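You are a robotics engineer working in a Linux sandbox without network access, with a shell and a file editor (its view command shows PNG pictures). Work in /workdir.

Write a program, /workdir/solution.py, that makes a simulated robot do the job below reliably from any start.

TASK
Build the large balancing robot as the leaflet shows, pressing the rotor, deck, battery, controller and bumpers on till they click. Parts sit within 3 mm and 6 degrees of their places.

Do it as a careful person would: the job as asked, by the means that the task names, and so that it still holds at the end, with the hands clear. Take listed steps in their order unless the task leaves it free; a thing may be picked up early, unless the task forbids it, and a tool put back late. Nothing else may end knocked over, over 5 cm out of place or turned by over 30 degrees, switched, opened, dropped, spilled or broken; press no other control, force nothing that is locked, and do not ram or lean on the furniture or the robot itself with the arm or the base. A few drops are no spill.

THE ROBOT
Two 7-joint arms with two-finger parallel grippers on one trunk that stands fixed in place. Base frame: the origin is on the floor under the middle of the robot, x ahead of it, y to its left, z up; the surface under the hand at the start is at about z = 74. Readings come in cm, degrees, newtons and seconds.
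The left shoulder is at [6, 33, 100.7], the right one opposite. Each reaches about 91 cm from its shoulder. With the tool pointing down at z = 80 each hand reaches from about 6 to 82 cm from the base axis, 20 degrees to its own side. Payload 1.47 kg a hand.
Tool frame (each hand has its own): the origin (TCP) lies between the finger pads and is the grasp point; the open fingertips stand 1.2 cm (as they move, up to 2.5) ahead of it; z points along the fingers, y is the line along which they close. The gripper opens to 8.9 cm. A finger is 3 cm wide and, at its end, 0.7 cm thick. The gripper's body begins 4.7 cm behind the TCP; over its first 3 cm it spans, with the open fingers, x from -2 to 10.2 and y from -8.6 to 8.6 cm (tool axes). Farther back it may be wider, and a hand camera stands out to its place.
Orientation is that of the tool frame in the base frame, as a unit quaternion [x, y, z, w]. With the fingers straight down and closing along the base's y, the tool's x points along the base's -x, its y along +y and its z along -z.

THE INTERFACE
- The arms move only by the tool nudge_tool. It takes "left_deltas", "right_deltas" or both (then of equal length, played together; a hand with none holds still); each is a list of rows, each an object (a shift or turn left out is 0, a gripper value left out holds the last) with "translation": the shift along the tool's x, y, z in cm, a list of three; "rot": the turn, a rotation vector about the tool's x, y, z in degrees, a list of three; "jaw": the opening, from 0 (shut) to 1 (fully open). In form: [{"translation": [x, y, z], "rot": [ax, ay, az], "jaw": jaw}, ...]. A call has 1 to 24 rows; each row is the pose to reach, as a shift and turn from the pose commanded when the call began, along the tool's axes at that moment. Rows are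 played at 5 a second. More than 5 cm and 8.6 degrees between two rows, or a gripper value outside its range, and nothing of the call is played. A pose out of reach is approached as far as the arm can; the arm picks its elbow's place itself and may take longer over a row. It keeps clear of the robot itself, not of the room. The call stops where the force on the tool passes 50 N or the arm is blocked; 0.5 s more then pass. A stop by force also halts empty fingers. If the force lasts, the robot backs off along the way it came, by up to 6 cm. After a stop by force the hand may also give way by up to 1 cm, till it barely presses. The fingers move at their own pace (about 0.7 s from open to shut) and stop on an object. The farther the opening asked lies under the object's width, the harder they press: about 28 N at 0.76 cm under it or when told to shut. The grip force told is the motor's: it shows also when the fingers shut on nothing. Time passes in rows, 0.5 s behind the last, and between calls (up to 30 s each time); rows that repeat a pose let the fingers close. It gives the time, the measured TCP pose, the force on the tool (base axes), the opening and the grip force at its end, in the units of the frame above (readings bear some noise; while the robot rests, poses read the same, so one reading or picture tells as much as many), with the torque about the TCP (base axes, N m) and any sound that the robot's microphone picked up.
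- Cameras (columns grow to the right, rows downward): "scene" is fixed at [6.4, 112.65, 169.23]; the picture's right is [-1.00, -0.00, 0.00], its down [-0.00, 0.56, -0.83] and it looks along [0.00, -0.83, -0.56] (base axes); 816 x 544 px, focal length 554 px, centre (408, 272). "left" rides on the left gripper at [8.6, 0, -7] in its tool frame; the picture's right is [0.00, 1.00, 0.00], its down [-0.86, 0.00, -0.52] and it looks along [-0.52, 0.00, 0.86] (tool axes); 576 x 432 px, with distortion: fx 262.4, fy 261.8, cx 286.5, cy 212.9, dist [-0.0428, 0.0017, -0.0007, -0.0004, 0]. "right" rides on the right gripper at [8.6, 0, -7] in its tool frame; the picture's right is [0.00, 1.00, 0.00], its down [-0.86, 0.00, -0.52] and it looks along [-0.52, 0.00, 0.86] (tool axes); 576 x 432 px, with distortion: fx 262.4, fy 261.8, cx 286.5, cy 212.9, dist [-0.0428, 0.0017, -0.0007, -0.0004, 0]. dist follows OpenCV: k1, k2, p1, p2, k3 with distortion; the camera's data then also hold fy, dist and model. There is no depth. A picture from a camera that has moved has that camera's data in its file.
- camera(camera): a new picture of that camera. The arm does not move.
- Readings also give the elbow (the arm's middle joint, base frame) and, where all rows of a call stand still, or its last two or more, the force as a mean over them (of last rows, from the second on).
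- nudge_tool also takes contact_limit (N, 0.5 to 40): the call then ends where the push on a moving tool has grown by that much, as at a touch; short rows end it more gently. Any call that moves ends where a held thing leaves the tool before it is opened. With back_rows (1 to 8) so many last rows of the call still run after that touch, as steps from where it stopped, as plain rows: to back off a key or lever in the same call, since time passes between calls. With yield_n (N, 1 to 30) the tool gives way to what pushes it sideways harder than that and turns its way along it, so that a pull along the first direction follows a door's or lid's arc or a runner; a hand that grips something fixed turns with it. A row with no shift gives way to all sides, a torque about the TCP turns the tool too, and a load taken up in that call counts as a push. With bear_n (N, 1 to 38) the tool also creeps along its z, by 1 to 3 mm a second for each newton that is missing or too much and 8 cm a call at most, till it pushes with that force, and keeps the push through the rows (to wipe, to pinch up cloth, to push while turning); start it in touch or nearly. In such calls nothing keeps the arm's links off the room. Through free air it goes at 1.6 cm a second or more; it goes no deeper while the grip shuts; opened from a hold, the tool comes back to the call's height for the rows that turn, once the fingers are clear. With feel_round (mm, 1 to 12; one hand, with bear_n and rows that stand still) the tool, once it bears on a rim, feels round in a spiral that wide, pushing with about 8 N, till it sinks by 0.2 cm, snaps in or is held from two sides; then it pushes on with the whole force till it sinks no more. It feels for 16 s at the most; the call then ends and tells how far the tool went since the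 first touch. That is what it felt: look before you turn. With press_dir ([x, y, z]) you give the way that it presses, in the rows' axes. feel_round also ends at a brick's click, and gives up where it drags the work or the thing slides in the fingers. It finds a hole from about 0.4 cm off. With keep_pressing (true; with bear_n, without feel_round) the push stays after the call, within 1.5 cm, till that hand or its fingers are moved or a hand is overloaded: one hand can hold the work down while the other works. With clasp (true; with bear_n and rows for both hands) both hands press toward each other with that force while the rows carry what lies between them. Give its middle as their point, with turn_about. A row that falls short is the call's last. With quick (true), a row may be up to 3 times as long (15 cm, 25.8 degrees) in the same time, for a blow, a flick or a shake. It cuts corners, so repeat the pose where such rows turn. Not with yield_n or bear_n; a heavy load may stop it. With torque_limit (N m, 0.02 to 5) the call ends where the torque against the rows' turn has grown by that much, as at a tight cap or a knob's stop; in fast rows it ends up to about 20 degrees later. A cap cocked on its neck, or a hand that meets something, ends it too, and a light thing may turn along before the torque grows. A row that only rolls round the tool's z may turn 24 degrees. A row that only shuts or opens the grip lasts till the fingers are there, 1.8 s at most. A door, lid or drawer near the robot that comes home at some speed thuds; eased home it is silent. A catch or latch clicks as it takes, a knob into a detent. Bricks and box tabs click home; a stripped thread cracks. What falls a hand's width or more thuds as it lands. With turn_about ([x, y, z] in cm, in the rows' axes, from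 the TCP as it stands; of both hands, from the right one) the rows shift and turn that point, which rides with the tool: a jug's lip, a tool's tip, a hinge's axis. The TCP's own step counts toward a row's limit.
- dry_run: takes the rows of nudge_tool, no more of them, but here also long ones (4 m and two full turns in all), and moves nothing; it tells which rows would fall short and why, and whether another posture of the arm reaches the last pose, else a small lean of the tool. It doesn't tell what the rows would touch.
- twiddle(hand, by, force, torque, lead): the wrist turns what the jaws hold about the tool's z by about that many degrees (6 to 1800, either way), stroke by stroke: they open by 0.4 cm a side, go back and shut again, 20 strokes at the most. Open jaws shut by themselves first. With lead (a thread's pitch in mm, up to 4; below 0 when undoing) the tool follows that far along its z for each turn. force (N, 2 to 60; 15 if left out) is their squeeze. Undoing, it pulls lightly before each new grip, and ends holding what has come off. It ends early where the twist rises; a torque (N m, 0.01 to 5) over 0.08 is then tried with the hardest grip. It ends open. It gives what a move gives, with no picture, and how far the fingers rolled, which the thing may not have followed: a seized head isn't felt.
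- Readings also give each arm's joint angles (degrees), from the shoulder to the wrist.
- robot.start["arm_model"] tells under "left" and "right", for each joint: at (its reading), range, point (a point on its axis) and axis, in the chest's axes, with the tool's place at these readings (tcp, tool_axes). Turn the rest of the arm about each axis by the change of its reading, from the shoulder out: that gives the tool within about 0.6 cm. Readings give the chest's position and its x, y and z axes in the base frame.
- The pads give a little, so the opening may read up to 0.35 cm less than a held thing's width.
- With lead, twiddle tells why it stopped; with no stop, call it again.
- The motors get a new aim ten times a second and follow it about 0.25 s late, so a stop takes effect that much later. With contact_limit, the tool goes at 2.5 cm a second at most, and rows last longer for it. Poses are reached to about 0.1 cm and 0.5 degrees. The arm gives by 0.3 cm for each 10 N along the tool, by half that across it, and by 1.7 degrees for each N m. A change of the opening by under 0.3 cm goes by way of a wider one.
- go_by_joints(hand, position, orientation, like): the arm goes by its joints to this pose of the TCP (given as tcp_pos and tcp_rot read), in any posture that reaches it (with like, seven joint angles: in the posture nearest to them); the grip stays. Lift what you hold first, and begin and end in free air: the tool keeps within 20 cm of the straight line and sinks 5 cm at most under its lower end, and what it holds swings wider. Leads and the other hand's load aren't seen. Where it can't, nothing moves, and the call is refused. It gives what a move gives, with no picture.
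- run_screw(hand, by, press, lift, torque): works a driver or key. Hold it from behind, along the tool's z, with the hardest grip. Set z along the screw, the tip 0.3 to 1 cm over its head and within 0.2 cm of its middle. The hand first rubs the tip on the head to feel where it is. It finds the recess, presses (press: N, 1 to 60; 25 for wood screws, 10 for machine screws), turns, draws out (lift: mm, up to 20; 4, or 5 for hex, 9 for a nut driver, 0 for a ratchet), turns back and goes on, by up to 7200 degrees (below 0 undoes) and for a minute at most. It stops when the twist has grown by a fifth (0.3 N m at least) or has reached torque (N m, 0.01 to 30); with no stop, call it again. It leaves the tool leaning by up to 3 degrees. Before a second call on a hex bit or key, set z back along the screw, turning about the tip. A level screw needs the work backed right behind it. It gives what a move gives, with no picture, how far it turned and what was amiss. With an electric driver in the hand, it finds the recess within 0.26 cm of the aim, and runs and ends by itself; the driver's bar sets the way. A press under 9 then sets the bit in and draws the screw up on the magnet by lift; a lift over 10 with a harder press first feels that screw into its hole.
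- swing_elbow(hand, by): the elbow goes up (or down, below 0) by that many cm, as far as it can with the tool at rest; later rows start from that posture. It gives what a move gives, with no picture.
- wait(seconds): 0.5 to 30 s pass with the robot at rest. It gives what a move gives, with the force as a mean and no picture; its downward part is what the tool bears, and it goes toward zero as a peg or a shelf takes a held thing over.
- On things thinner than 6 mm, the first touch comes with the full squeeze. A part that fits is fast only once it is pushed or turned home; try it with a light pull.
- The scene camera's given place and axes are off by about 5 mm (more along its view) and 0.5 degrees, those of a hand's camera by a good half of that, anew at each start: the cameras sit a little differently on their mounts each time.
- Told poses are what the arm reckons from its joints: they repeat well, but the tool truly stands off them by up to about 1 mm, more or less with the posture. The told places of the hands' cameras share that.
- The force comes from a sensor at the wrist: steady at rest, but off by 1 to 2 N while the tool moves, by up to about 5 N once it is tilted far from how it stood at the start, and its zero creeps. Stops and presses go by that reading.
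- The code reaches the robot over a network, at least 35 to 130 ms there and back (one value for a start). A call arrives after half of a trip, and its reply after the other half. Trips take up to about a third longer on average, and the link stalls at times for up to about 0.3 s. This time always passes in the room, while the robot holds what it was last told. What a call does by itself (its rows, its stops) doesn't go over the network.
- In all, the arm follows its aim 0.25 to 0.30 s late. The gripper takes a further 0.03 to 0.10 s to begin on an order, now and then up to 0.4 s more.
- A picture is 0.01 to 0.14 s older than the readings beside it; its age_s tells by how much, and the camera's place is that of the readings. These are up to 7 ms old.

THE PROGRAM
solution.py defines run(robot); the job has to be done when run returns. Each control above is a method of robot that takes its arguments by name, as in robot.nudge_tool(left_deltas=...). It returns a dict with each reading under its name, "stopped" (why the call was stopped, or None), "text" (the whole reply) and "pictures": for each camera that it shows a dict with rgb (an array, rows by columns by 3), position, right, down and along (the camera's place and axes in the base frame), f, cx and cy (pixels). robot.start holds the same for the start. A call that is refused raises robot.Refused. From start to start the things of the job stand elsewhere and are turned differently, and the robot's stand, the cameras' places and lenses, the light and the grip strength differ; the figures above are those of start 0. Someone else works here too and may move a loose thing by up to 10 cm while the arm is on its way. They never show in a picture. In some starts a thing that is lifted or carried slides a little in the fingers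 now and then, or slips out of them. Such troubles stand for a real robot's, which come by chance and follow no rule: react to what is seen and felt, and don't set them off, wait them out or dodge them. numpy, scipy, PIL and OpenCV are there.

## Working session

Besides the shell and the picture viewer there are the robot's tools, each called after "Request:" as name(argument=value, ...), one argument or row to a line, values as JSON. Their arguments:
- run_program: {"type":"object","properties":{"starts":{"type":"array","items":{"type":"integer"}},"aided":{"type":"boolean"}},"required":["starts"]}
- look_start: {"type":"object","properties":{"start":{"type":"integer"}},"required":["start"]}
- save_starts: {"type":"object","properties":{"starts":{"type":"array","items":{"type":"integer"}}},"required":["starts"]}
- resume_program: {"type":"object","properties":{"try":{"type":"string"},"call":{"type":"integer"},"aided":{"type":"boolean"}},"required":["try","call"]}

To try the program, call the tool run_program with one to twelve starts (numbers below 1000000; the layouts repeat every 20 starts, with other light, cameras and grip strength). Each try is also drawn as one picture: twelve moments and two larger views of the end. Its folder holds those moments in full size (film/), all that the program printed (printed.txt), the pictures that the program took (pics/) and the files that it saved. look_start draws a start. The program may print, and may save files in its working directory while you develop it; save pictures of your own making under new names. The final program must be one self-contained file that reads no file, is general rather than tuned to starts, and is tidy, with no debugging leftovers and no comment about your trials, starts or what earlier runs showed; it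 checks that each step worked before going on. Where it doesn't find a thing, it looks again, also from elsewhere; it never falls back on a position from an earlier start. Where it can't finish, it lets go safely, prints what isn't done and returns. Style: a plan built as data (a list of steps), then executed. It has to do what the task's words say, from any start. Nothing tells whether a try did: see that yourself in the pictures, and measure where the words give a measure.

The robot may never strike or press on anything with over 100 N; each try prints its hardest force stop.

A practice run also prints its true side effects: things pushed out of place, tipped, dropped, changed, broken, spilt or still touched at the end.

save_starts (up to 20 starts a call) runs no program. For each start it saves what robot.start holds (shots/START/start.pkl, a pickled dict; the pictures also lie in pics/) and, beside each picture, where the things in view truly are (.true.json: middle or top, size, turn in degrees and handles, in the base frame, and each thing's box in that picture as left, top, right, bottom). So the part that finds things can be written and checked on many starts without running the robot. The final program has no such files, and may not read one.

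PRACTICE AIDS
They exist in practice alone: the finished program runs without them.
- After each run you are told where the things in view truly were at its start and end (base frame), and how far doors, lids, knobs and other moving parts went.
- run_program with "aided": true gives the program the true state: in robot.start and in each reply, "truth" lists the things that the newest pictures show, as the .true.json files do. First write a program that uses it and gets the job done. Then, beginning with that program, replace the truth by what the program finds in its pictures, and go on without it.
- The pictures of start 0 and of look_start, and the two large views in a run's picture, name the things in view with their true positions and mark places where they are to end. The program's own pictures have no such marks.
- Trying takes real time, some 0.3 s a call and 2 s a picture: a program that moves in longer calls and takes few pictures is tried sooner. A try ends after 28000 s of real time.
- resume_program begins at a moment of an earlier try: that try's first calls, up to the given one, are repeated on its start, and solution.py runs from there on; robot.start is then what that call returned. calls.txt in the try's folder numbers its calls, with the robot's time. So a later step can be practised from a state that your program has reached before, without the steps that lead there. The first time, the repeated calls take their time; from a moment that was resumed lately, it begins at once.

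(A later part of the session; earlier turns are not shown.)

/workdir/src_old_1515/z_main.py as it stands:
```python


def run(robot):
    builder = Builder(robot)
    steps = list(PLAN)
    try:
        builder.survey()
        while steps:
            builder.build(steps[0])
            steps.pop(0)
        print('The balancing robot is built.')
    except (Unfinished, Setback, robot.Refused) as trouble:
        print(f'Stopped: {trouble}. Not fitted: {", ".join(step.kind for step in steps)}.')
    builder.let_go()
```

```bash
cd /workdir && cat src/i_build.py src/z_main.py
```

```text
# ---------------------------------------------------------------- building

TRIES = 12
HOVER, LIFT = 0.5, 3.0
SNUG, LOOSE = (0.04, 0.05, 0.3, 0.1, 0.3, 0.2), (0.4, 0.05, 0.4, 0.05, 4.0, 0.05)
IN_SLOT = (0.005, 0.2, 0.03, 1.0, 0.02, 0.5)
PECKS = [(0, 0), (0, 0), (0.12, 0), (-0.12, 0), (0, 0.1), (0, -0.1), (0.22, 0), (-0.22, 0), (0, 0.2), (0, -0.2)]


def leeway(part, sigma):
    """How far a part may be off; the turn of a round one cannot be seen."""
    return (*sigma[:5], 0.01) if HANDLING[part.kind].turns == ROUND else sigma


def slides(arm):
    """The holds into which a load may have slid along the fingers."""
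    return [pose(z=z) @ arm.gripped for z in np.arange(0.5, grip_in_use(arm).depth(), 0.6)]


def swings(arm):
    """The holds into which a load may have swung between the fingers; of a round one that cannot be seen."""
    pads = (0, 0, tip_reach(arm.held_width) - 1)
    angles = () if HANDLING[arm.load.kind].turns == ROUND else (-32, -20, -9, 0, 9, 20, 32)
    return [about(pads, pose(pitch=angle)) @ arm.gripped for angle in angles]


class Builder(Planner):
    """Carries out the moves, and checks each."""

    def measure_hold(self, arm, views):
        """Measures how the load lies in the fingers; False if the views do not show it."""
        load, tool = arm.load, views[0].tool
        others = self.without(load)

        def fitted(hold, sigma, reaches):
            trial = replace(load, pose=tool @ hold)
            share = fit([trial], views, others + [trial], leeway(load, sigma), reaches, tool)
            return share, share * sum(Edges(view, trial, others).found() for view in views), inv(tool) @ trial.pose

        usual = SNUG if len(views) == 1 else LOOSE
        share, merit, hold = fitted(arm.gripped, usual, (4, 2, 2))
        for starts, sigma, doubtful, gain in (slides, usual, 0.95, 1.1), (swings, LOOSE, 0.6, 1.4):
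            for start in starts(arm) if share < doubtful else ():
                other = fitted(start, sigma, (6, 3, 2))
                if other[0] > max(share, WELL_SEEN) and other[1] > gain * merit:
                    share, merit, hold = other
                    arm.gripped = hold
        if share > SEEN:
            arm.hold, load.pose = hold, arm.pose @ hold
        return share > SEEN

    def close_on(self, grip, where):
        """From just short of a part at `where`, moves in and grips it; gives its pose in the tool frame."""
        arm, part, T = grip.arm, grip.part, where @ grip.tool
        arm.go(backed(T, grip.depth() + 1.5), 1.0, 6)
        if not (arm.go(backed(T, 0.6), 1.0, 5) and arm.go(T, 0.15, 4)) and untwist(inv(arm.pose) @ T)[2] > 0.3:
            arm.go(backed(arm.pose, 2))
            raise Setback(f'the fingers landed on something at the {part.kind}', part)
        arm.grip(0)
        if abs(arm.width - grip.width) > min(0.4, grip.width / 2):
            self.back_off(grip)
            raise Setback(f'the fingers missed the {part.kind}', part)
        kept_by_the_pads = [1, 0, 1, 0, 1, 0]
        return twist(untwist(inv(arm.pose) @ T) * kept_by_the_pads) @ inv(grip.tool)

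    def back_off(self, grip):
        grip.arm.load = None
        grip.arm.grip(grip.width + grip.opening)
        grip.arm.go(backed(grip.arm.aim, grip.depth() + 4), 2.0)

    def measure_part(self, part, view):
        """Measures from close by a part that is about to be picked up, and first the rack that it is in."""
        sigma = leeway(part, (1, 1, 0.03, 0.02, 0.02, 5)) if part.tilt() < 0.5 else (0.4, 0.4, 0.1, 2, 2, 4)
        if rack := part.base:
            share, (T,) = best_fit([rack], turned(rack), [view], self.without(rack), ON_TABLE, (8, 4, 2, 2))
            if share < WELL_SEEN:
                raise Setback(f'the {rack.kind} is not where it was', rack)
            move(self.group(rack), T @ inv(rack.pose))
            sigma = IN_SLOT if HANDLING[part.kind].edge_on else sigma
        trials, others = [replace(part, pose=change @ part.pose) for _, change in turned(part)], self.without(part)
        frame = pose(*part.middle(), yaw_of(part.pose))
        shares = [fit([trial], [view], others + [trial], sigma, (12, 6, 3, 2), frame) for trial in trials]
        if max(shares) < SEEN:
            raise Setback(f'the {part.kind} is not where it was', part)
        part.pose = part.origin = trials[int(np.argmax(shares))].pose

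    def pick(self, grip):
        arm, part, before = grip.arm, grip.part, grip.part.pose
        T = backed(part.pose @ grip.tool, grip.depth() + 3)
        self.travel(arm, T)
        arm.grip(grip.width + grip.opening)
        if not arm.go(T, 2.0, 6):
            raise Setback(f'something is in the way of the {part.kind}', part)
        self.measure_part(part, arm.look())
        change = untwist(inv(before) @ part.pose)
        if np.linalg.norm(change[:3]) > 1 or np.linalg.norm(change[3:]) > 10:
            raise Setback(f'the {part.kind} lies otherwise than was thought')
        arm.take(part, self.close_on(grip, part.pose))
        part.base = None
        arm.to_height(arm.pose[2, 3] + LIFT, 0.6, 15)

    def set_down(self, arm, where):
        """Puts the load down at a free place, by touch. The floor plate is carried there low."""
        part = arm.load
        if part is self.floor:
            arm.go(raised(where @ inv(arm.hold), LIFT), 1.0, 8)
        else:
            self.travel(arm, where @ inv(arm.hold))
        seen = self.measure_hold(arm, [arm.look()])
        T = where @ inv(arm.hold)
        arm.hover(raised(T, 1.0))
        arm.to_height(T[2, 3] - 1.5, 0.1, 4)
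        self.back_off(replace(grip_in_use(arm), opening=PINCH_OPENING))
        if not seen or part.tilt() > 4 or abs(part.pose[2, 3] - TABLE_Z) > 0.4:
            raise Setback(f'the {part.kind} may not stand upright', part)
        level([part])

    def hand_over(self, giver, where, taker):
        """Holds the load up between the arms, where the other hand takes it."""
        part, arm = giver.load, taker.arm
        self.travel(giver, where @ inv(giver.hold))
        self.measure_hold(giver, [giver.look()])
        arm.grip(taker.width + taker.opening)
        arm.swing(backed(part.pose @ taker.tool, 18))
        arm.go(backed(part.pose @ taker.tool, taker.depth() + 3), 2.0, 6)
        seen = replace(part)
        if fit([seen], [arm.look()], self.without(part) + [seen], (0.2, 0.2, 0.2, 1, 1, 1), (8, 4, 2, 2)) < SEEN:
            seen = part
        try:
            hold = self.close_on(taker, seen.pose)
        except Setback as setback:
            arm.go(backed(arm.pose, 12))
            raise Setback(setback, None if giver.load else part) from None
        given = replace(grip_in_use(giver), opening=PINCH_OPENING)
        arm.take(part, max((hold @ tumble for tumble in tumbles(part.kind)), key=lambda T: -T[2, 2]))
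        self.back_off(given)
        giver.go(backed(giver.pose, 8))

    def call_watcher(self, arm, hover):
        """Brings the free hand to where it sees from the side a load that hovers over its seat."""
        watcher = arm.partner
        for T in self.watching_poses(arm, hover)[:4]:
            try:
                watcher.grip(FULL_WIDTH)
                watcher.swing(T)
                return watcher
            except Setback:
                if not arm.load:
                    raise
        return None

    def sight(self, arm, watcher):
        """Measures where the assembly stands; gives the views, the watcher's brought into line with the arm's."""
        assembly, views = self.group(self.floor), [arm.look()]
        level(assembly)
        if fit(assembly, views, self.scene, (0.7, 0.7, 0.1, 0.1, 0.1, 3)) < PLAINLY_SEEN:
            raise Setback('the assembly is not where it was', self.floor)
        if watcher:
            view, seen = watcher.look(), [replace(thing) for thing in assembly]
            fit(seen, [view], self.without(*assembly) + seen, (0.2, 0.2, 0.2, 0.15, 0.15, 0.15), (4, 2, 2))
            view.pose = self.floor.pose @ inv(seen[0].pose) @ view.pose
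            views.append(view)
        return views

    def slide_home(self, arm, home, entry):
        """Lowers a part that lies loosely in its seat; True if it went in and came to rest."""
        if not arm.to_height(home + entry - 0.7, 0.1, 4):
            return False
        arm.ease(min(home + 0.6, arm.pose[2, 3]), 0.5, 6)
        return not arm.to_height(home - 0.6, 0.1, 4) and arm.pose[2, 3] < home + 0.3 * entry

    def press_home(self, arm, home, entry):
        """Presses a part on, harder each time; True if it clicked."""
        clicks = arm.clicks
        arm.to_height(home - 0.5, 0.1, 4)
        if arm.clicks == clicks and arm.pose[2, 3] > home + entry - 0.3:
            arm.play([arm.aim] * 3, bear_n=8, feel_round=3, press_dir=(-arm.pose[2, :3]).tolist())
            arm.aim = arm.pose
        if arm.clicks == clicks and arm.pose[2, 3] > home + entry - 0.15:
            return False
        for force in (12, 18, 26, 36):
            arm.to_height(arm.pose[2, 3] - 2.0, 0.1, force)
            if arm.clicks > clicks:
                return True
        return False

    def insert(self, arm, seat):
        """Takes the load to its seat; where it does not go in, measures anew and tries beside."""
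        part, handling = arm.load, HANDLING[arm.load.kind]
        lift = handling.entry + HOVER
        hover = raised(self.floor.pose @ seat @ inv(arm.hold), lift)
        self.travel(arm, hover)
        watcher = self.call_watcher(arm, hover) if handling.edge_on else None
        push = self.press_home if handling.clicks else self.slide_home
        for peck in [None, *PECKS]:
            views = self.sight(arm, watcher)
            self.measure_hold(arm, views)
            T = self.floor.pose @ seat @ pose(*peck or ()) @ inv(views[0].tool @ arm.hold) @ arm.pose
            if np.linalg.norm(untwist(inv(hover) @ T)[3:]) > 8:
                raise Setback(f'the {part.kind} has turned in the fingers')
            if not arm.hover(raised(T, lift)):
                arm.ease(arm.pose[2, 3] + LIFT, 0.5, 6)
            elif not peck:
                continue
            else:
                arm.settle(raised(T, lift), apply(arm.hold, (0, 0, handling.entry / 3)))
                if push(arm, T[2, 3], handling.entry):
                    return self.release(arm, seat, watcher)
                if not arm.ease(T[2, 3] + lift, 0.5, 6):
                    break
            if part.is_tall() and not watcher:
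                watcher = self.call_watcher(arm, hover)
        raise Unfinished(f'the {part.kind} does not go into its seat')

    def is_seated(self, part, seat):
        turns = itertools.product(range(0, 360, HANDLING[part.kind].turns), tumbles(part.kind))
        offs = (untwist(inv(self.floor.pose @ seat @ pose(yaw=yaw) @ tumble) @ part.pose) for yaw, tumble in turns)
        return any(np.linalg.norm(off[:3]) < 0.3 and np.linalg.norm(off[3:]) < 5 for off in offs)

    def release(self, arm, seat, watcher):
        """Lets the load go in its seat; if it is of those that do not click, looks whether it sits there."""
        part = arm.load
        self.back_off(grip_in_use(arm))
        part.base, part.pose = self.floor, self.floor.pose @ seat
        if not HANDLING[part.kind].clicks:
            views = self.sight(arm, watcher)
            trial = replace(part)
            share = fit([trial], views, self.without(part) + [trial], (0.1, 0.1, 0.3, 0.5, 0.5, 1), (6, 3, 2))
            if share < SEEN or not self.is_seated(trial, seat):
                part.base = None
                raise Setback(f'the {part.kind} does not seem to sit in its seat', part)
        level(self.group(self.floor))

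    def carry_out(self, move):
        arm = move.grip.arm
        if not arm.load:
            self.pick(move.grip)
        if move.taker:
            self.hand_over(arm, move.goal, move.taker)
        elif move.step:
            self.insert(arm, move.goal)
        else:
            self.set_down(arm, move.goal)

    def persist(self, next_move):
        """Makes the moves that `next_move` gives, till it gives none; looks anew after each setback."""
        for _ in range(TRIES):
            if not (move := next_move()):
                return
            try:
                self.carry_out(move)
            except Setback as setback:
                print(f'Setback: {setback}.')
                if setback.thing:
                    self.find_again(setback.thing)
        raise Unfinished('a part could not be fitted in many tries')

    def build(self, steps):
        """Does one of these steps, which are of one kind, and gives it back."""
        parts = [thing for thing in self.scene if thing.kind == steps[0].kind and thing.base is not self.floor]

        def done():
            part = parts[0]
            if part.base is self.floor:
                return min(steps, key=lambda step: np.linalg.norm((self.floor.pose @ step.seat - part.pose)[:3, 3]))
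            if not (self.holder() or HANDLING[part.kind].clicks):
                return next((step for step in steps if self.is_seated(part, step.seat)), None)
            return None

        def next_move():
            if done():
                return None
            move = self.choose(steps, parts)
            parts[:] = [move.grip.part]
            return move

        self.persist(next_move)
        step = done()
        if parts[0].base is not self.floor:
            parts[0].base, parts[0].pose = self.floor, self.floor.pose @ step.seat
        return step

    def let_go(self):
        """Puts down whatever a hand still holds, and takes both hands out of the way."""
        if arm := self.holder():
            grip, part = grip_in_use(arm), arm.load
            places = [part.origin] + [standing(grip, xy, yaw_of(part.pose)) for xy in self.free_spots(part, [arm])]
            with contextlib.suppress(Setback):
                self.set_down(arm, min(places, key=lambda where: awkwardness(grip, where, self.without(part))))
        for arm in self.arms:
            with contextlib.suppress(Setback):
                self.park(arm)


def run(robot):
    builder = Builder(robot)
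    steps = list(PLAN)
    try:
        builder.survey()
        builder.persist(builder.make_room)
        while steps:
            steps.remove(builder.build([step for step in steps if step.kind == steps[0].kind]))
        print('The balancing robot is built.')
    except (Unfinished, Setback, robot.Refused) as trouble:
        print(f'Stopped: {trouble}. Not fitted: {", ".join(step.kind for step in steps)}.')
    builder.let_go()
```

```bash
cd /workdir && cat src/e_arm.py src/g_bench.py
```

```text
# ---------------------------------------------------------------- the arms

SHOULDERS = {'left': np.array([6.0, 33.0, 100.7]), 'right': np.array([6.0, -33.0, 100.7])}
WRIST_BEHIND, WRIST_ASIDE, ARM_SPAN = 24.7, 7.6, 63.3
ROLL_RANGE = 155.0
FULL_WIDTH = 8.88
DOWN = pose(pitch=180)
FINEST_STEP = np.array([0.1, 0.1, 0.1, 0.5, 0.5, 0.5])


class Setback(Exception):
    """A move did not work out; `thing` has to be found anew before the next try."""

    def __init__(self, reason, thing=None):
        super().__init__(reason)
        self.thing = thing


def tool_pose(x, y, z, yaw, lean=0.0):
    """Fingers down. At yaw 0 the camera is on the robot's side; `lean` lifts the fingers from it."""
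    return pose(x, y, z, yaw) @ pose(pitch=-lean) @ DOWN


def lean_of(T):
    return float(np.degrees(np.arccos(np.clip(-T[2, 2], -1, 1))))


def at_height(T, z):
    return raised(T, z - T[2, 3])


def backed(T, distance):
    return T @ pose(z=-distance)


def line(start, end, step):
    """A straight path in rows of at most `step` cm and 8 degrees, with a half step at each end."""
    change = untwist(inv(start) @ end)
    count = max(np.linalg.norm(change[:3]) / step, np.linalg.norm(change[3:]) / 8.0)
    steps = np.r_[0.5, np.ones(int(np.ceil(count)) - 1), 0.5] if count > 0.5 else np.ones(1)
    return [start @ twist(change * share) for share in np.cumsum(steps) / steps.sum()]


class Arm:
    """One arm with its gripper and camera.

    `pose` is where the tool reads, `aim` where it was last sent; they differ by the arm's finest step.
    While it has a `load`, `gripped` is the load's pose in the tool frame as it was gripped or last
    came to rest in the fingers, and `hold` is that pose as last measured.
    """

    def __init__(self, robot, name):
        self.robot, self.name, self.partner = robot, name, None
        self.shoulder = SHOULDERS[name]
        self.mount, self.table = np.eye(4), None
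        self.clicks, self.stopped, self.refused = 0, None, []
        self.load = self.gripped = self.hold = self.held_width = self.aim = None
        self.read(robot.start)

    def read(self, reply):
        self.pose = np.eye(4)
        self.pose[:3, :3] = Rotation.from_quat(reply[self.name + '_tcp_rot']).as_matrix()
        self.pose[:3, 3] = reply[self.name + '_tcp_pos']
        self.width = reply[self.name + '_width']
        if self.aim is None or np.any(np.abs(untwist(inv(self.aim) @ self.pose)) > 1.5 * FINEST_STEP):
            self.aim = self.pose
        if self.load:
            self.load.pose = self.pose @ self.hold

    def note(self, reply, aim):
        """Takes in the reply to a move of this arm, and checks that neither hand has lost its load."""
        self.stopped = reply['stopped']
        self.aim = None if self.stopped else aim
        self.clicks += bool(re.search('heard:.*(snap|click)', reply['text']))
        self.read(reply)
        self.partner.read(reply)
        for arm in self, self.partner:
            if arm.load and arm.width < arm.held_width / 2:
                load, arm.load = arm.load, None
                raise Setback(f'the {load.kind} left the fingers', load)

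    def look(self):
        picture = self.robot.camera(camera=self.name)['pictures'][self.name]
        view = View(picture, self.pose[:3, 3], self.mount, hand_mask(round(self.width, 1)))
        view.others, view.table = [self.partner.hand()], self.table
        return view

    def hand(self, T=None, width=None):
        """The hand as a thing in the way, where it is or at T."""
        return Thing('hand', hand_body(round(self.width if width is None else width, 1)),
                     self.pose if T is None else T)

    def distance(self, xy):
        return np.linalg.norm(xy - self.shoulder[:2], axis=-1)

    def bearing(self, point):
        dx, dy = point[:2] - self.shoulder[:2]
        return float(np.degrees(np.arctan2(dy, dx)))

    def heading(self, T):
        """The bearing of the wrist with the tool at T."""
        return self.bearing(backed(T, WRIST_BEHIND)[:3, 3])

    def roll(self, T):
        """The last joint's turn from the middle of its range, with the elbow upright."""
        x, y, _ = pose(yaw=self.heading(T), pitch=20)[:3, 0] @ T[:3, :3]
        return float(np.degrees(np.arctan2(y, x)))

    def rolled(self, x, y, z, roll):
        return tool_pose(x, y, z, self.bearing(np.array([x, y])) + roll + 180)

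    def stretch(self, T):
        """Distance from the shoulder to the wrist with the tool at T."""
        towards = T[:3, 3] - WRIST_BEHIND * T[:3, 2] - self.shoulder
        along = towards @ T[:3, 2]
        return float(np.hypot(along, np.linalg.norm(towards - along * T[:3, 2]) - WRIST_ASIDE))

    def reaches(self, T):
        refused = any(np.linalg.norm(T[:2, 3] - other[:2, 3]) < 3 and np.abs(T[:3, :3] - other[:3, :3]).max() < 0.4
                      for other in self.refused)
        return 13 < self.stretch(T) <= ARM_SPAN and abs(self.roll(T)) <= ROLL_RANGE and not refused

    def way(self, T):
        """Points of the arc round the shoulder along which the joints take the tool to T."""
        angles = np.radians(np.linspace(self.bearing(self.pose[:2, 3]), self.bearing(T[:2, 3]), 30))
        radii = np.linspace(self.distance(self.pose[:2, 3]), self.distance(T[:2, 3]), 30)
        return self.shoulder[:2] + radii[:, None] * np.c_[np.cos(angles), np.sin(angles)]

    def play(self, poses, width=None, **options):
        """One call that takes the tool through these poses."""
        rows = []
        for T in poses:
            step = untwist(inv(self.aim) @ T)
            rows.append({'translation': step[:3].tolist(), 'rot': step[3:].tolist()})
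            if width is not None:
                rows[-1]['jaw'] = float(np.clip(width / FULL_WIDTH, 0, 1))
        self.note(self.robot.nudge_tool(**{self.name + '_deltas': rows}, **options), poses[-1])

    def go(self, T, step=4.0, limit=None):
        """Goes straight to T; False if the tool was stopped, or met a force of `limit`."""
        options = {} if limit is None else {'contact_limit': limit}
        for _ in range(10):
            rows = line(self.aim, T, step)
            self.play(rows[:24], **options)
            if self.stopped or len(rows) <= 24:
                break
        return not self.stopped

    def to_height(self, z, step, limit):
        return self.go(at_height(self.aim, z), step, limit)

    def ease(self, z, step, limit):
        """Goes up or down to z, and gives way to the side where the load binds."""
        for _ in range(2):
            if self.to_height(z, step, limit):
                return True
            self.play([self.aim] * 4, yield_n=1.5)
            self.aim = self.pose
        return self.to_height(z, step, limit)

    def grip(self, width):
        self.play([self.aim] * 3, width)

    def take(self, thing, hold):
        self.load, self.held_width = thing, self.width
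        self.hold = self.gripped = hold

    def swing(self, T):
        """Goes to T by the joints, with the elbow upright."""
        side = -float(np.sign(self.shoulder[1]))
        for _ in range(2):
            try:
                self.note(self.robot.go_by_joints(
                    hand=self.name, position=T[:3, 3].tolist(),
                    orientation=Rotation.from_matrix(T[:3, :3]).as_quat().tolist(),
                    like=[side * self.heading(T), 0, 0, 110, 0, 70, -side * self.roll(T)]), T)
            except self.robot.Refused:
                break
            if np.linalg.norm(self.pose[:3, 3] - T[:3, 3]) < 1:
                return
        self.refused.append(T)
        raise Setback(f'the {self.name} arm did not get where it was sent')

    def hover(self, T):
        """Goes to a pose close by, across at the greater height; False if the tool met something."""
        top = max(T[2, 3], self.aim[2, 3])
        for stage in at_height(self.aim, top), at_height(T, top), T:
            if np.any(np.abs(untwist(inv(self.aim) @ stage)) > 1.5 * FINEST_STEP) and not self.go(stage, 1.0, 6):
                return False
        return True

    def settle(self, T, tip):
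        """Brings a point of the tool frame as near to its place at T as the arm's steps allow."""
        for _ in range(6):
            point = apply(self.pose, tip)
            off = np.r_[apply(T, tip) - point, untwist(T @ inv(self.pose))[3:]]
            off *= np.abs(off) > FINEST_STEP * (0.55, 0.55, 2, 0.65, 0.65, 0.65)
            if not off.any():
                break
            self.play([about(point, twist(0.7 * off)) @ self.aim])


# ---------------------------------------------------------------- keeping track of the table

CLEAR_Z = TABLE_Z + 16.5
SURVEY_SPOTS = {'right': (47, -24), 'left': (46, 30)}
LANDMARKS = ['floor', 'top', 'deck', 'rotor']
OTHER_THINGS = ['face rack', 'post rack', 'leaflet', 'battery', 'controller'] + 4 * ['bumper']
SEARCH_TURNS = {'leaflet': 90, 'post rack': 180, 'top': 90, 'battery': 180, 'rotor': 15, 'bumper': 15}
LOOK_ALIKE = {'floor': (0, 90, 180, 270), 'deck': (0, 180), 'controller': (0, 180)}
HAND_ENDS = np.array([[x, y, 2.5] for x in (-1.5, 1.5) for y in (-5, 5)] + [[11.2, 0, -6.1]])
SEEN, PLAINLY_SEEN, WELL_SEEN = 0.3, 0.42, 0.5


class Unfinished(Exception):
    """The job cannot go on."""


def level(things):
    """Stands things that rest on one another back on the table."""
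    T = things[0].pose
    move(things, pose(*T[:2, 3], TABLE_Z, yaw_of(T)) @ inv(T))


def best_fit(things, changes, views, others, sigma, reaches):
    """Fits the things after each of these (weight, change of pose), and keeps the best fit."""
    results = []
    for weight, change in changes:
        trial = [replace(thing, pose=change @ thing.pose) for thing in things]
        share = fit(trial, views, others + trial, sigma, reaches)
        results.append((weight * share, share, trial))
    _, share, trial = max(results, key=lambda result: result[0], default=(0, 0, things))
    return share, [thing.pose for thing in trial]


def turned(thing):
    """The changes of pose after which a thing looks nearly the same, with equal weights."""
    return [(1, thing.pose @ pose(yaw=yaw) @ inv(thing.pose)) for yaw in LOOK_ALIKE.get(thing.kind, (0,))]


def straighten(thing):
    """Names the most upright of a part's like ends its top, and lays it square if it nearly lies so."""
    T = max((thing.pose @ tumble for tumble in tumbles(thing.kind)), key=lambda T: T[2, 2])
    if HANDLING[thing.kind].turns == ROUND or (thing.kind == 'post' and T[2, 2] < 0.9):
        T = T @ pose(yaw=np.degrees(np.arctan2(-T[2, 0], T[2, 1])))
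    flat = resting(thing.shape, T)
    lies_square = np.abs(apply(flat, thing.shape.corners) - apply(T, thing.shape.corners)).max() < 0.25
    thing.pose = flat if lies_square else T


class Bench:
    """The two arms, and what is known of the things on the table."""

    def __init__(self, robot):
        self.arms = right, left = [Arm(robot, name) for name in SURVEY_SPOTS]
        right.partner, left.partner = left, right
        self.scene, self.table, self.floor = [], None, None

    def group(self, thing):
        """A thing and what stands on it."""
        return [thing] + [part for part in self.scene if part.base is thing]

    def without(self, *things):
        return [thing for thing in self.scene if thing not in things]

    def holder(self):
        return next((arm for arm in self.arms if arm.load), None)

    def passing_height(self, arm, T):
        """The TCP's height at which the hand and its load clear all that stands on the way to T."""
        ends = np.r_[HAND_ENDS, apply(arm.hold, arm.load.shape.corners)] if arm.load else HAND_ENDS
        ends = np.r_[ends @ arm.pose[:3, :3].T, ends @ T[:3, :3].T]
        hang = -ends[:, 2].min()
        radius = np.linalg.norm(ends[ends[:, 2] < 0, :2], axis=1).max()
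        way = arm.way(T)
        points = np.concatenate([[[*way[0], TABLE_Z]]] + [thing.outline() for thing in self.without(arm.load)])
        apart = cdist(points[:, :2], way).min(1)
        return max(CLEAR_Z + hang, points[apart < radius + 3, 2].max() + hang + 1, points[apart < 14, 2].max() - 3)

    def carry(self, arm, T):
        """Takes the tool up, and across to above T, with room for a load to hang lower than it did."""
        height = self.passing_height(arm, T)
        if arm.load:
            height += next((spare for spare in (3, 2, 1) if arm.reaches(at_height(T, height + spare))), 0)
        if arm.pose[2, 3] < height - 0.5:
            arm.go(at_height(arm.pose, height))
        arm.swing(at_height(T, max(height, T[2, 3])))

    def park(self, arm):
        T = arm.rolled(32, 52 * np.sign(arm.shoulder[1]), 106, 0)
        if np.linalg.norm(T[:2, 3] - arm.pose[:2, 3]) > 1:
            self.carry(arm, T)

    def travel(self, arm, T):
        self.park(arm.partner)
        self.carry(arm, T)

    def look_round(self, arm, xy, z):
        """Four views from above a spot, or from as near to it as the arm gets at its ease."""
        x, y = arm.shoulder[:2] + unit(xy - arm.shoulder[:2]) * np.clip(arm.distance(xy), 30, 56 + (107 - z) / 2)
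        self.park(arm.partner)
        views = []
        for roll in np.array([135, 45, -45, -135]) * (1 if arm.roll(arm.pose) > 0 else -1):
            self.carry(arm, arm.rolled(x, y, z, roll))
            if arm.width < FULL_WIDTH - 0.5:
                arm.grip(FULL_WIDTH)
            views.append(arm.look())
        return views

    def look_at(self, xy, z):
        return self.look_round(min((arm for arm in self.arms if not arm.load), key=lambda arm: arm.distance(xy)), xy, z)

    def overview(self, height):
        return [view for arm in self.arms if not arm.load
                for view in self.look_round(arm, np.array(SURVEY_SPOTS[arm.name], float), height)]

    def find(self, things, survey, least=0.25):
        """Moves the things, as one, to where the survey shows them; False if it shows them nowhere."""
        others = self.without(*things)
        allowed = covered(self.table.corners)
        for other in others:
            if other.pose[2, 3] < TABLE_Z + 0.5:
                allowed &= ~covered(other.outline(), 0.5)
        matches = survey.matches(things, SEARCH_TURNS.get(things[0].kind, 360), allowed, 8)
        changes = matches[1:] + [(score, change @ turn) for score, change in matches[:1]
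                                 for _, turn in turned(things[0])]
        share, poses = best_fit(things, changes, survey.views, others, ON_TABLE, (4, 2, 2))
        if share > least:
            for thing, T in zip(things, poses):
                thing.pose = T
        return share > least

    def collect(self, kinds, views):
        """Adds a thing of each kind to the scene, looking again from elsewhere for any not seen."""
        survey = Survey(views)
        if not self.table:
            table = survey.table()
            for user in self, *self.arms, *views:
                user.table = table
        for kind in kinds:
            things = unpacked(kind)
            if not self.find(things, survey):
                survey = Survey(self.overview(100))
                if not self.find(things, survey):
                    raise Unfinished(f'no {kind} is to be seen')
            self.scene += things

    def survey(self):
        """Finds everything on the table, and measures on the way how the cameras are mounted."""
        views = self.overview(107)
        self.collect(LANDMARKS, views)
        self.floor, landmarks = self.scene[0], self.scene[:]
        for arm in self.arms[::-1]:
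            mark = min(landmarks[:2], key=lambda thing: arm.distance(thing.pose[:2, 3]))
            near = self.look_round(arm, mark.pose[:2, 3], 101)
            mount = calibrate(near, landmarks, self.scene, arm.mount)
            for view in views:
                if view.mount is arm.mount:
                    view.mount, view.pose = mount, view.told @ mount
            views, arm.mount = views + near, mount
        self.collect(OTHER_THINGS, views)

    def refit(self, thing, survey, lost):
        """Brings a thing that stands on the table up to date; False if the survey does not show it."""
        things = [one for one in self.group(thing) if one is thing or one is not lost]
        others = self.without(lost, *things)
        if sum(len(Edges(view, one, others)) for view in survey.views for one in things) < 40:
            return False
        share, poses = best_fit(things, [(1, np.eye(4))], survey.views, others, ON_TABLE, (8, 4, 2, 2))
        if share < WELL_SEEN:
            before = thing.pose
            if self.find(self.group(thing), survey, max(PLAINLY_SEEN, share + 0.2)):
                if np.linalg.norm(thing.pose[:2, 3] - before[:2, 3]) < 15 or thing is lost:
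                    return True
                move(self.group(thing), before @ inv(thing.pose))
        if share > SEEN:
            move(self.group(thing), poses[0] @ inv(thing.pose))
        return share > SEEN

    def trace(self, part, views):
        """Looks for a part in any attitude, then again from close by; False if it is not found."""
        others = self.without(part)
        guesses = [T for T in (part.pose, part.origin) if T is not None] + stray_poses(part.shape, views, others)
        T, share = locate(part, guesses, views, others)
        if share > SEEN:
            near = self.look_at(apply(T, part.shape.middle)[:2], 96)
            T, share = locate(part, [T, *stray_poses(part.shape, near, others)], near, others)
        if share > WELL_SEEN:
            part.pose, part.base = T, None
            straighten(part)
        return share > WELL_SEEN

    def find_again(self, thing):
        """Looks for a thing that is not where it was: first round that place, then everywhere."""
        place = thing.middle()[:2]
        for look in (lambda: self.look_at(place, 104), lambda: self.overview(107), lambda: self.overview(98)):
            survey = Survey(look())
            for other in self.without(thing):
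                if other.base is None and other.tilt() < 1 and abs(other.pose[2, 3] - TABLE_Z) < 0.3:
                    self.refit(other, survey, thing)
            if self.trace(thing, survey.views) if thing.kind in PINCHES else self.refit(thing, survey, thing):
                return
        raise Unfinished(f'the {thing.kind} is not to be found again')
```

```bash
cd /workdir && cat src/c_vision.py src/d_find.py src/d_stray.py
```

```text
# ---------------------------------------------------------------- pictures and model fitting

CAMERA_MOUNT = pose(8.6, 0, -7) @ pose(pitch=-31.14) @ pose(yaw=90)


def balanced(rgb):
    """The picture with brightness and colour cast taken out, judged by the green table."""
    image = rgb.astype(np.float32)
    pixels = cv2.resize(image, None, fx=0.25, fy=0.25, interpolation=cv2.INTER_AREA).reshape(-1, 3)
    r, g, b = pixels.T
    green = (g > 1.15 * r) & (g > 0.98 * b) & (g > 45)
    if green.sum() < 200:
        return image
    return image * (PALETTE[COLOUR_ID['table']] / np.median(pixels[green], 0)).astype(np.float32)


class View:
    """A hand camera's picture. `mount` corrects where the camera is told to be."""

    def __init__(self, picture, tcp, mount, fingers):
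        self.image = balanced(picture['rgb'])
        u, _, vt = np.linalg.svd(np.array([picture[k] for k in ('right', 'down', 'along')], float).T)
        self.tool = np.eye(4)
        self.tool[:3, :3], self.tool[:3, 3] = u @ vt @ CAMERA_MOUNT[:3, :3].T, tcp
        self.told = self.tool @ CAMERA_MOUNT
        self.mount, self.pose = mount, self.told @ mount
        self.focal = np.array([picture['f'], picture['fy']])
        self.middle = np.array([picture['cx'], picture['cy']])
        self.dist = np.array(picture['dist'], float)
        self.fingers, self.others, self.table = fingers, [], None

    def project(self, points):
        """Pixels of points in the base frame; far outside for what the lens cannot see."""
        local = apply(inv(self.pose), points)
        x, y = (local[:, :2] / np.maximum(local[:, 2:], 0.5)).T
        k1, k2, p1, p2 = self.dist[:4]
        r2 = x * x + y * y
        gain = 1 + k1 * r2 + k2 * r2 * r2
        bent = np.c_[x * gain + 2 * p1 * x * y + p2 * (r2 + 2 * x * x),
                     y * gain + p1 * (r2 + 2 * y * y) + 2 * p2 * x * y]
        return np.where(((local[:, 2] > 0.5) & (r2 < 4))[:, None], bent * self.focal + self.middle, -99)

    def inside(self, pixels, margin=0):
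        height, width = self.image.shape[:2]
        return np.all((pixels >= margin) & (pixels <= [width - 1 - margin, height - 1 - margin]), -1)

    def sample(self, pixels, image=None):
        return cv2.remap(self.image if image is None else image, pixels.astype(np.float32), None,
                         cv2.INTER_LINEAR, borderMode=cv2.BORDER_REPLICATE)

    def rays(self, pixels):
        (fx, fy), (cx, cy) = self.focal, self.middle
        flat = cv2.undistortPoints(pixels.reshape(-1, 1, 2).astype(float),
                                   np.array([[fx, 0, cx], [0, fy, cy], [0, 0, 1]]), self.dist)[:, 0]
        return unit(np.c_[flat, np.ones(len(flat))] @ self.pose[:3, :3].T)

    def hands(self):
        return [Thing('hand', self.fingers, self.pose @ inv(self.mount) @ inv(CAMERA_MOUNT)), *self.others]

    def expected(self, scene, rays):
        """Distance and colour of what each ray should meet; the room beyond the table is mostly pale."""
        eye = self.pose[:3, 3]
        depth, colour = cast([*scene, *self.hands()], eye, rays)
        to_table = np.minimum((TABLE_Z - eye[2]) / np.minimum(rays[:, 2], -EPS), 500)
        if self.table:
            beyond = self.table.distance(eye + to_table[:, None] * rays) > 0
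            colour[np.isinf(depth) & beyond] = COLOUR_ID['pale']
        return np.minimum(depth, to_table), colour


def colour_axes():
    """For each pair of colours, the weights on R, G and B that tell them apart despite shading."""
    axes = np.zeros((len(PALETTE), len(PALETTE), 3))
    for (i, a), (j, b) in itertools.permutations(enumerate(PALETTE), 2):
        spread = 8.0 ** 2 * np.eye(3) + 0.15 ** 2 * (np.outer(a, a) + np.outer(b, b))
        weights = np.linalg.solve(spread, b - a)
        axes[i, j] = weights / (weights @ (b - a))
    return axes


COLOUR_AXES = colour_axes()


class Edges:
    """The edges of a thing that a view should show: where its colour meets another."""

    def __init__(self, view, thing, scene):
        self.view, self.thing = view, thing
        eye = view.pose[:3, 3]
        points = apply(thing.pose, thing.shape.points)
        keep = np.flatnonzero(view.inside(view.project(points), 6))
        self.local = np.zeros((0, 3))
        if not len(keep):
            return
        pixel = np.median(np.linalg.norm(points[keep] - eye, axis=1)) / view.focal[0]
        keep = keep[::max(1, int(2.5 * pixel / thing.shape.spacing))]
        depth = np.linalg.norm(points[keep] - eye, axis=1)
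        rays = (points[keep] - eye) / depth[:, None]
        across = np.cross(thing.shape.tangents[keep] @ thing.pose[:3, :3].T, rays)
        things = [thing, *(other for other in scene if other is not thing)]
        rows = np.flatnonzero((cast(things + view.hands(), eye, rays)[0] > depth - 0.04)
                              & (np.linalg.norm(across, axis=1) > 0.15))
        across = unit(across[rows]) / view.focal[0]
        beside = np.concatenate([unit(rays[rows] + k * across) for k in (-1.6, -0.1, 0.1, 1.6)])
        far_a, a, b, far_b = view.expected(things, beside)[1].reshape(4, -1)
        good = (a != b) & (a == far_a) & (b == far_b) & (np.maximum(a, b) != COLOUR_ID['unsure'])
        self.local = thing.shape.points[keep[rows[good]]]
        self.tangents = thing.shape.tangents[keep[rows[good]]]
        self.colours = a[good], b[good]

    def __len__(self):
        return len(self.local)

    def measure(self, reach):
        """Looks up to `reach` pixels to either side of each edge point for the edge.

        Gives the points, how many pixels each moves across its edge per cm of shift, the pixels
        by which the edge was found off, and how clear it was (0 to 1).
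        """
        view, T = self.view, self.thing.pose
        points, tangents = apply(T, self.local), self.tangents @ T[:3, :3].T
        pixels = view.project(points)
        jacobian = np.stack([view.project(points + d) - pixels for d in 0.01 * np.eye(3)], 2) * 100
        along = unit(np.einsum('nij,nj->ni', jacobian, tangents))
        normal = np.c_[-along[:, 1], along[:, 0]]
        across = np.einsum('nij,nj->ni', jacobian, np.cross(tangents, points - view.pose[:3, 3]))
        normal *= np.sign(np.sum(normal * across, 1))[:, None]
        steps = np.arange(-reach - 3, reach + 3.1, 0.5)
        lines = pixels[:, None] + steps[None, :, None] * normal[:, None]
        profile = sum(view.sample(lines + k * along[:, None]) for k in (-1, 0, 1)) / 3
        signal = np.einsum('nsc,nc->ns', profile, COLOUR_AXES[self.colours])
        slope = 2 * gaussian_filter1d(signal, 1.6, axis=1, order=1, mode='nearest')
        left, mid, right = slope[:, 5:-7], slope[:, 6:-6], slope[:, 7:-5]
        merit = np.where((mid >= left) & (mid > right), np.minimum(mid, 0.2), 0)
        merit = merit * (1 - 0.5 * (steps[6:-6] / reach) ** 2)
        rows, best = np.arange(len(points)), merit.argmax(1)
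        left, mid, right = left[rows, best], mid[rows, best], right[rows, best]
        bend = np.minimum(left - 2 * mid + right, -EPS)
        offset = steps[6 + best] + np.clip(0.25 * (left - right) / bend, -0.5, 0.5)
        clear = np.clip((mid - 0.04) / 0.1, 0, 1) * (merit[rows, best] > 0) * view.inside(pixels, 2)
        return points, np.einsum('ni,nij->nj', normal, jacobian), offset, clear

    def found(self):
        """How many of the edge points the picture bears out."""
        if not len(self):
            return 0.0
        _, _, offset, clear = self.measure(3)
        return float(np.sum((clear > 0.2) * np.exp(-(offset / 1.2) ** 2)))


def twist_columns(frame, points, gradient):
    """Pixels that edge points move per cm and degree of a twist in `frame`."""
    turn = np.radians(np.cross(points - frame[:3, 3], gradient))
    return np.c_[gradient @ frame[:3, :3], turn @ frame[:3, :3]]


def robust_solve(A, offset, clear, sigma, drift, scale):
    """The step that best explains the offsets, given how far each unknown may drift in all."""
    step = np.zeros(len(sigma))
    for width in (2 * scale, scale, scale, scale, scale):
        weight = clear / (1 + ((offset - A @ step) / width) ** 2) ** 2
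        H = A.T @ (A * weight[:, None]) + np.diag(sigma ** -2.0)
        step = np.linalg.solve(H, A.T @ (weight * offset) - drift / sigma ** 2)
    return step


def fit(things, views, scene, sigma, reaches=(8, 4, 2, 2), frame=None):
    """Moves the things, as one, to where the views show them; gives the share of edges that fit.

    `sigma` is how far they may be off along and about each axis of `frame` (the first thing's).
    """
    sigma = np.asarray(sigma, float)
    start = frame = things[0].pose if frame is None else frame
    for reach in reaches:
        seen = [edges for view in views for thing in things if len(edges := Edges(view, thing, scene))]
        if sum(map(len, seen)) < 8:
            return 0.0
        for _ in range(2):
            points, gradient, offset, clear = map(np.concatenate, zip(*(e.measure(reach) for e in seen)))
            step = robust_solve(twist_columns(frame, points, gradient), offset, clear, sigma,
                                untwist(inv(start) @ frame), 0.5 * reach)
            move(things, frame @ twist(step) @ inv(frame))
            frame = frame @ twist(step)
    return sum(edges.found() for edges in seen) / sum(map(len, seen))


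def calibrate(views, things, scene, mount, reaches=(6, 4, 3, 2, 2)):
    """Fits how the camera sits on its hand, together with the things that lie on the table."""
    sigma = np.array([0.3] * 3 + [0.3] * 3 + [2, 2, 0.01, 0.02, 0.02, 5] * len(things)
                     + [0.01] * 3 * len(views))
    first_slip = 6 + 6 * len(things)
    slips = np.zeros((len(views), 3))
    starts = [thing.pose for thing in things]
    for reach in reaches:
        blocks = []
        for (v, view), (k, thing) in itertools.product(enumerate(views), enumerate(things)):
            edges = Edges(view, thing, scene)
            if len(edges):
                points, gradient, offset, clear = edges.measure(reach)
                A = np.zeros((len(points), len(sigma)))
                A[:, :6] = -twist_columns(view.pose, points, gradient)
                A[:, 6 + 6 * k:12 + 6 * k] = twist_columns(thing.pose, points, gradient)
                A[:, first_slip + 3 * v:first_slip + 3 * v + 3] = -gradient
                blocks.append((A, offset, clear))
        drift = np.concatenate([untwist(mount), *(untwist(inv(start) @ thing.pose)
                                                  for start, thing in zip(starts, things)), *slips])
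        step = robust_solve(*map(np.concatenate, zip(*blocks)), sigma, drift, 0.5 * reach)
        mount = mount @ twist(step[:6])
        slips += step[first_slip:].reshape(-1, 3)
        for k, thing in enumerate(things):
            thing.pose = thing.pose @ twist(step[6 + 6 * k:12 + 6 * k])
        for view, slip in zip(views, slips):
            view.mount, view.pose = mount, pose(*slip) @ view.told @ mount
    return mount



# ---------------------------------------------------------------- finding things on the table

CELL = 0.35
GRID = np.stack(np.meshgrid(np.arange(14, 92, CELL), np.arange(-66, 76, CELL), indexing='ij'), -1)
ON_TABLE = (1.0, 1.0, 0.01, 0.02, 0.02, 8.0)


def tones(rgb):
    """Log brightness, redness and blueness."""
    r, g, b = np.moveaxis(np.log(np.maximum(rgb, 0) + 12), -1, 0)
    return np.stack([(r + g + b) / 3, r - g, b - g], -1)


def likeness(rgb, colour):
    """How much each pixel looks like a colour of the palette, from 0 to 1."""
    return np.exp(-0.5 * np.sum(((tones(rgb) - tones(PALETTE[colour])) / SPREAD[colour]) ** 2, -1))


def ground(thing):
    """The place on the table under a thing."""
    return pose(*thing.pose[:2, 3], TABLE_Z)


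def covered(points, margin=0.0):
    """The cells of the grid that lie within the convex hull of these points, or near it."""
    outside = np.ones(GRID.shape[:2], np.uint8)
    cells = np.round((points[:, :2] - GRID[0, 0]) / CELL).astype(np.int32)
    cv2.fillConvexPoly(outside, cv2.convexHull(np.fliplr(cells).copy()), 0)
    return cv2.distanceTransform(outside, cv2.DIST_L2, 3) * CELL <= margin


def sketch(things):
    """The things from above, with cuts through them and a ring of table: spots by colour and height."""
    centre = ground(things[0])[:3, 3]
    corners = np.concatenate([apply(thing.pose, thing.shape.corners) for thing in things]) - centre
    xs, ys = (np.arange(corners[:, k].min() - 1.5, corners[:, k].max() + 1.5, CELL / 2) for k in (0, 1))
    spots = np.stack(np.meshgrid(xs, ys, indexing='ij'), -1)
    rays = unit(np.c_[spots.reshape(-1, 2), np.full(spots.size // 2, -1e4)])
    depth, colour = (a.reshape(spots.shape[:2]) for a in cast(things, centre + [0, 0, 1e4], rays))
    height = np.where(np.isfinite(depth), 1e4 + depth * rays[:, 2].reshape(depth.shape), 0).round()
    apart = cv2.distanceTransform((colour == COLOUR_ID['table']).astype(np.uint8), cv2.DIST_L2, 3) * CELL / 2
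    usable = ((apart == 0) & (height <= 15)) | ((apart > 0.4) & (apart < 1.4))
    marks = [np.c_[spots[usable], height[usable], colour[usable]]]
    for thing, z in itertools.product(things, (1, 7)):
        points = np.c_[spots[height > z + 2], np.full(np.sum(height > z + 2), z)]
        for solid in thing.shape.solids:
            cut = points[solid.distance(apply(inv(thing.pose), points + centre)) < 0]
            marks.append(np.c_[cut, np.full(len(cut), solid.colour)])
    marks = np.concatenate(marks)
    layers = {}
    for c in set(marks[:, 3].astype(int)) - {COLOUR_ID['unsure']}:
        chosen = marks[marks[:, 3] == c]
        if len(chosen) > 0.2 * np.sqrt(colour.size):
            for z in np.unique(chosen[:, 2]):
                layers[c, z] = chosen[chosen[:, 2] == z, :2], 1 / len(chosen)
    return layers


class Survey:
    """Several views laid over one another on level planes above the table."""

    def __init__(self, views):
        self.views = views
        self.maps, self.planes = {}, {}
        self.open = []
        for view in views:
            height, width = view.image.shape[:2]
            pixels = np.stack(np.meshgrid(np.arange(2, width, 4), np.arange(2, height, 4)), -1)
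            depth = cast(view.hands(), view.pose[:3, 3], view.rays(pixels))[0]
            free = cv2.erode(np.isinf(depth).reshape(pixels.shape[:2]).astype(np.float32), np.ones((3, 3)))
            self.open.append(cv2.resize(free, (width, height)))

    def plane(self, height):
        if height not in self.planes:
            grid = np.dstack([GRID, np.full(GRID.shape[:2], TABLE_Z + height)])
            self.planes[height] = []
            for view, free in zip(self.views, self.open):
                pixels = view.project(grid.reshape(-1, 3)).reshape(GRID.shape)
                nearness = (40 / np.linalg.norm(grid - view.pose[:3, 3], axis=-1)) ** 4
                weight = view.sample(pixels, free) * view.inside(pixels) * nearness
                self.planes[height].append((view.sample(pixels), weight.astype(np.float32)))
        return self.planes[height]

    def map(self, colour, height):
        if (colour, height) not in self.maps:
            plane = self.plane(height)
            total = sum(likeness(rgb, colour) * weight for rgb, weight in plane)
            self.maps[colour, height] = np.float32(total / (sum(weight for _, weight in plane) + 0.01))
        return self.maps[colour, height]

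    def table(self):
        """The room above the table."""
        green = cv2.erode(np.uint8(self.map(COLOUR_ID['table'], 0) > 0.4), np.ones((5, 5)))
        _, labels, stats, _ = cv2.connectedComponentsWithStats(green)
        large = 1 + np.flatnonzero(stats[1:, cv2.CC_STAT_AREA] * CELL ** 2 > 100)
        return footprint(GRID[np.isin(labels, large)])

    def matches(self, things, turns, allowed, count):
        """The best places for the things by their colours, as (score, change of pose)."""
        layers = sketch(things)
        radius = max(np.linalg.norm(spots, axis=1).max() for spots, _ in layers.values())
        half = int(radius / CELL) + 1
        colours = {colour for colour, _ in layers}
        best, best_yaw = np.zeros((2, *GRID.shape[:2]))
        for yaw in np.arange(-turns / 2, turns / 2, min(15, 45 / radius)):
            shares = dict.fromkeys(colours, 0)
            for (colour, height), (spots, weight) in layers.items():
                kernel = np.zeros((2 * half + 1,) * 2, np.float32)
                cells = np.round(spots @ pose(yaw=yaw)[:2, :2].T / CELL).astype(int) + half
                np.add.at(kernel, tuple(cells.T), weight)
                shares[colour] += cv2.filter2D(self.map(colour, height), -1, kernel,
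                                               borderType=cv2.BORDER_CONSTANT)
            score = np.prod([np.maximum(share, 0) + 0.01 for share in shares.values()], 0) ** (1 / len(colours))
            best_yaw[score > best] = yaw
            best = np.maximum(best, score)
        peaks = np.argwhere((best == cv2.dilate(best, np.ones((7, 7)))) & (best > 0.1) & allowed)
        peaks = peaks[np.argsort(-best[tuple(peaks.T)])[:count]]
        return [(best[i, j], pose(*GRID[i, j], TABLE_Z, best_yaw[i, j]) @ inv(ground(things[0])))
                for i, j in peaks]


# ---------------------------------------------------------------- finding a part that fell

class Evidence:
    """Where a view shows something of these colours that the known scene does not explain."""

    def __init__(self, view, scene, colours):
        self.view, self.eye = view, view.pose[:3, 3]
        rgb = view.image[::2, ::2]
        size = rgb.shape[:2]
        self.rays = view.rays(2 * np.stack(np.meshgrid(np.arange(size[1]), np.arange(size[0])), -1))
        depth, expected = view.expected(scene, self.rays)
        expected[expected == COLOUR_ID['pale']] = COLOUR_ID['unsure']
        known = np.zeros(size)
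        for colour in np.unique(expected):
            alike = 1.0 if colour == COLOUR_ID['unsure'] else likeness(rgb, colour) ** 0.5
            known = np.maximum(known, alike * cv2.dilate(np.uint8(expected == colour).reshape(size), np.ones((3, 3))))
        wanted = np.max([likeness(rgb, colour) ** 0.5 for colour in colours], 0)
        self.merit = np.float32(np.log(0.15 + (1.2 + 1.3 * wanted) * (1 - known) + 0.85 * wanted * known))
        self.depth = np.float32(depth).reshape(size)

    def seeds(self, count, random):
        """Points in space behind the pixels that speak most for the part."""
        chance = np.maximum(np.float64(cv2.blur(self.merit, (3, 3)).ravel()), 0) ** 2 + EPS
        chosen = random.choice(len(chance), count, p=chance / chance.sum())
        depth = self.depth.ravel()[chosen] - 16 * random.random(count) ** 2
        return self.eye + depth[:, None] * self.rays[chosen]

    def weigh(self, points, normals, blur):
        """For each row of surface points, the merit of the pixels that they would cover."""
        pixels = np.float32(self.view.project(points.reshape(-1, 3))).reshape(len(points), -1, 2)
        towards = self.eye - points
        distance = np.sqrt(np.einsum('nmi,nmi->nm', towards, towards))
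        facing = np.maximum(np.einsum('nmi,nmi->nm', towards, normals), 0) / distance
        seen = self.view.inside(pixels) * (distance < self.view.sample(pixels / 2, self.depth))
        return np.mean(seen * facing * self.view.sample(pixels / 2, cv2.GaussianBlur(self.merit, (0, 0), blur)), 1)


def surface_marks(shape, random, count=80):
    """Points spread over a shape's surface, taken from its middle, with their normals."""
    points = random.uniform(shape.low - 0.05, shape.high + 0.05, (20000, 3))
    points = points[np.abs(shape.distance(points) - 0.025) < 0.025][:count]
    slopes = [shape.distance(points + step) - shape.distance(points) for step in 1e-4 * np.eye(3)]
    return points - shape.middle, unit(np.transpose(slopes))


def spread_out(order, places, count):
    """The first `count` in this order, but no more than a quarter of them from one neighbourhood."""
    chosen, taken = [], Counter()
    for k in order:
        cell = tuple(np.floor(places[k, :2] / 10))
        taken[cell] += 1
        if taken[cell] <= count / 4:
            chosen.append(k)
    return chosen[:count]


def stray_poses(shape, views, scene, count=8):
    """Distinct poses, in any attitude, for a shape to cover what the scene leaves unexplained."""
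    random = np.random.default_rng(0)
    evidence = [Evidence(view, scene, {solid.colour for solid in shape.solids}) for view in views]
    marks, normals = surface_marks(shape, random)
    radius = np.linalg.norm(marks, axis=1).max()

    def placed(turns, places):
        return marks @ turns.transpose(0, 2, 1) + places[:, None]

    def scores(turns, places, blur):
        points, turned_normals = placed(turns, places), normals @ turns.transpose(0, 2, 1)
        sunk = np.maximum(TABLE_Z - points[..., 2].min(1), 0)
        return np.mean([one.weigh(points, turned_normals, blur) for one in evidence], 0) - 0.1 * sunk

    seeds = np.concatenate([one.seeds(8000 // len(views), random) for one in evidence])
    turns = Rotation.random(len(seeds), random).as_matrix()
    places = seeds - np.einsum('nij,nj->ni', turns, random.choice(marks, len(seeds)))
    for keep, stride in (1500, 1.0), (600, 0.6), (300, 0.4), (150, 0.25), (100, 0.12):
        best = scores(turns, places, 2.5 * stride)
        order = spread_out(np.argsort(-best), places, keep)
        turns, places, best = turns[order], places[order], best[order]
        for _ in range(25):
            steps = random.normal(0, stride, (2, len(best), 3))
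            trial = Rotation.from_rotvec(steps[0] / radius).as_matrix() @ turns, places + steps[1]
            score = scores(*trial, 2.5 * stride)
            better = score > best
            turns[better], places[better], best[better] = trial[0][better], trial[1][better], score[better]
    found, clouds = [], placed(turns, places)
    for k in np.argsort(-best):
        if all(cdist(clouds[k], clouds[other]).min(1).mean() > 0.25 + 0.1 * radius for other in found):
            found.append(k)
    return [twist(np.r_[places[k], Rotation.from_matrix(turns[k]).as_rotvec(degrees=True)]) @ pose(*-shape.middle)
            for k in spread_out(found, places, count)]


def resting(shape, T):
    """The pose nearest to T in which a shape lies square on the table."""
    up = T[2, :3] * (np.abs(T[2, :3]) == np.abs(T[2, :3]).max())
    T = about(apply(T, shape.middle), turn_onto(T[:3, :3] @ up, [0, 0, 1])) @ T
    return raised(T, TABLE_Z - apply(T, shape.corners)[:, 2].min())


def attitudes(shape, T):
    """The poses in which a shape takes up about the same room as at T, and those laid on the table."""
    turns = [about(shape.middle, twist(np.r_[0, 0, 0, turn]))
             for turn in Rotation.create_group('O').as_rotvec(degrees=True)]
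    poses = [T @ turn for turn in turns
             if np.abs(np.ptp(apply(turn, shape.corners), axis=0) - (shape.high - shape.low)).max() < 0.9]
    return poses + [resting(shape, one) for one in poses]


def locate(thing, guesses, views, others):
    """The pose in which the views show a part that may lie anyhow, and the share of edges that fit."""
    def refined(T, reaches):
        trial = replace(thing, pose=T)
        share = fit([trial], views, others + [trial], (0.7, 0.7, 0.7, 8, 8, 8), reaches, pose(*trial.middle()))
        support = min(trial.lowest() - TABLE_Z, max(0, min(gap(trial, other) for other in others)))
        found = sum(Edges(view, trial, others).found() for view in views)
        return -found * share / (1 + (support / 0.5) ** 2), share, trial.pose

    rough = ranked(refined(T, (6, 3)) for T in guesses)
    rough = ranked(rough + [refined(T, (6, 3)) for T in attitudes(thing.shape, rough[0][2])])
    _, share, T = ranked(refined(T, (3, 2, 2)) for _, _, T in rough[:4])[0]
    return T, share
```

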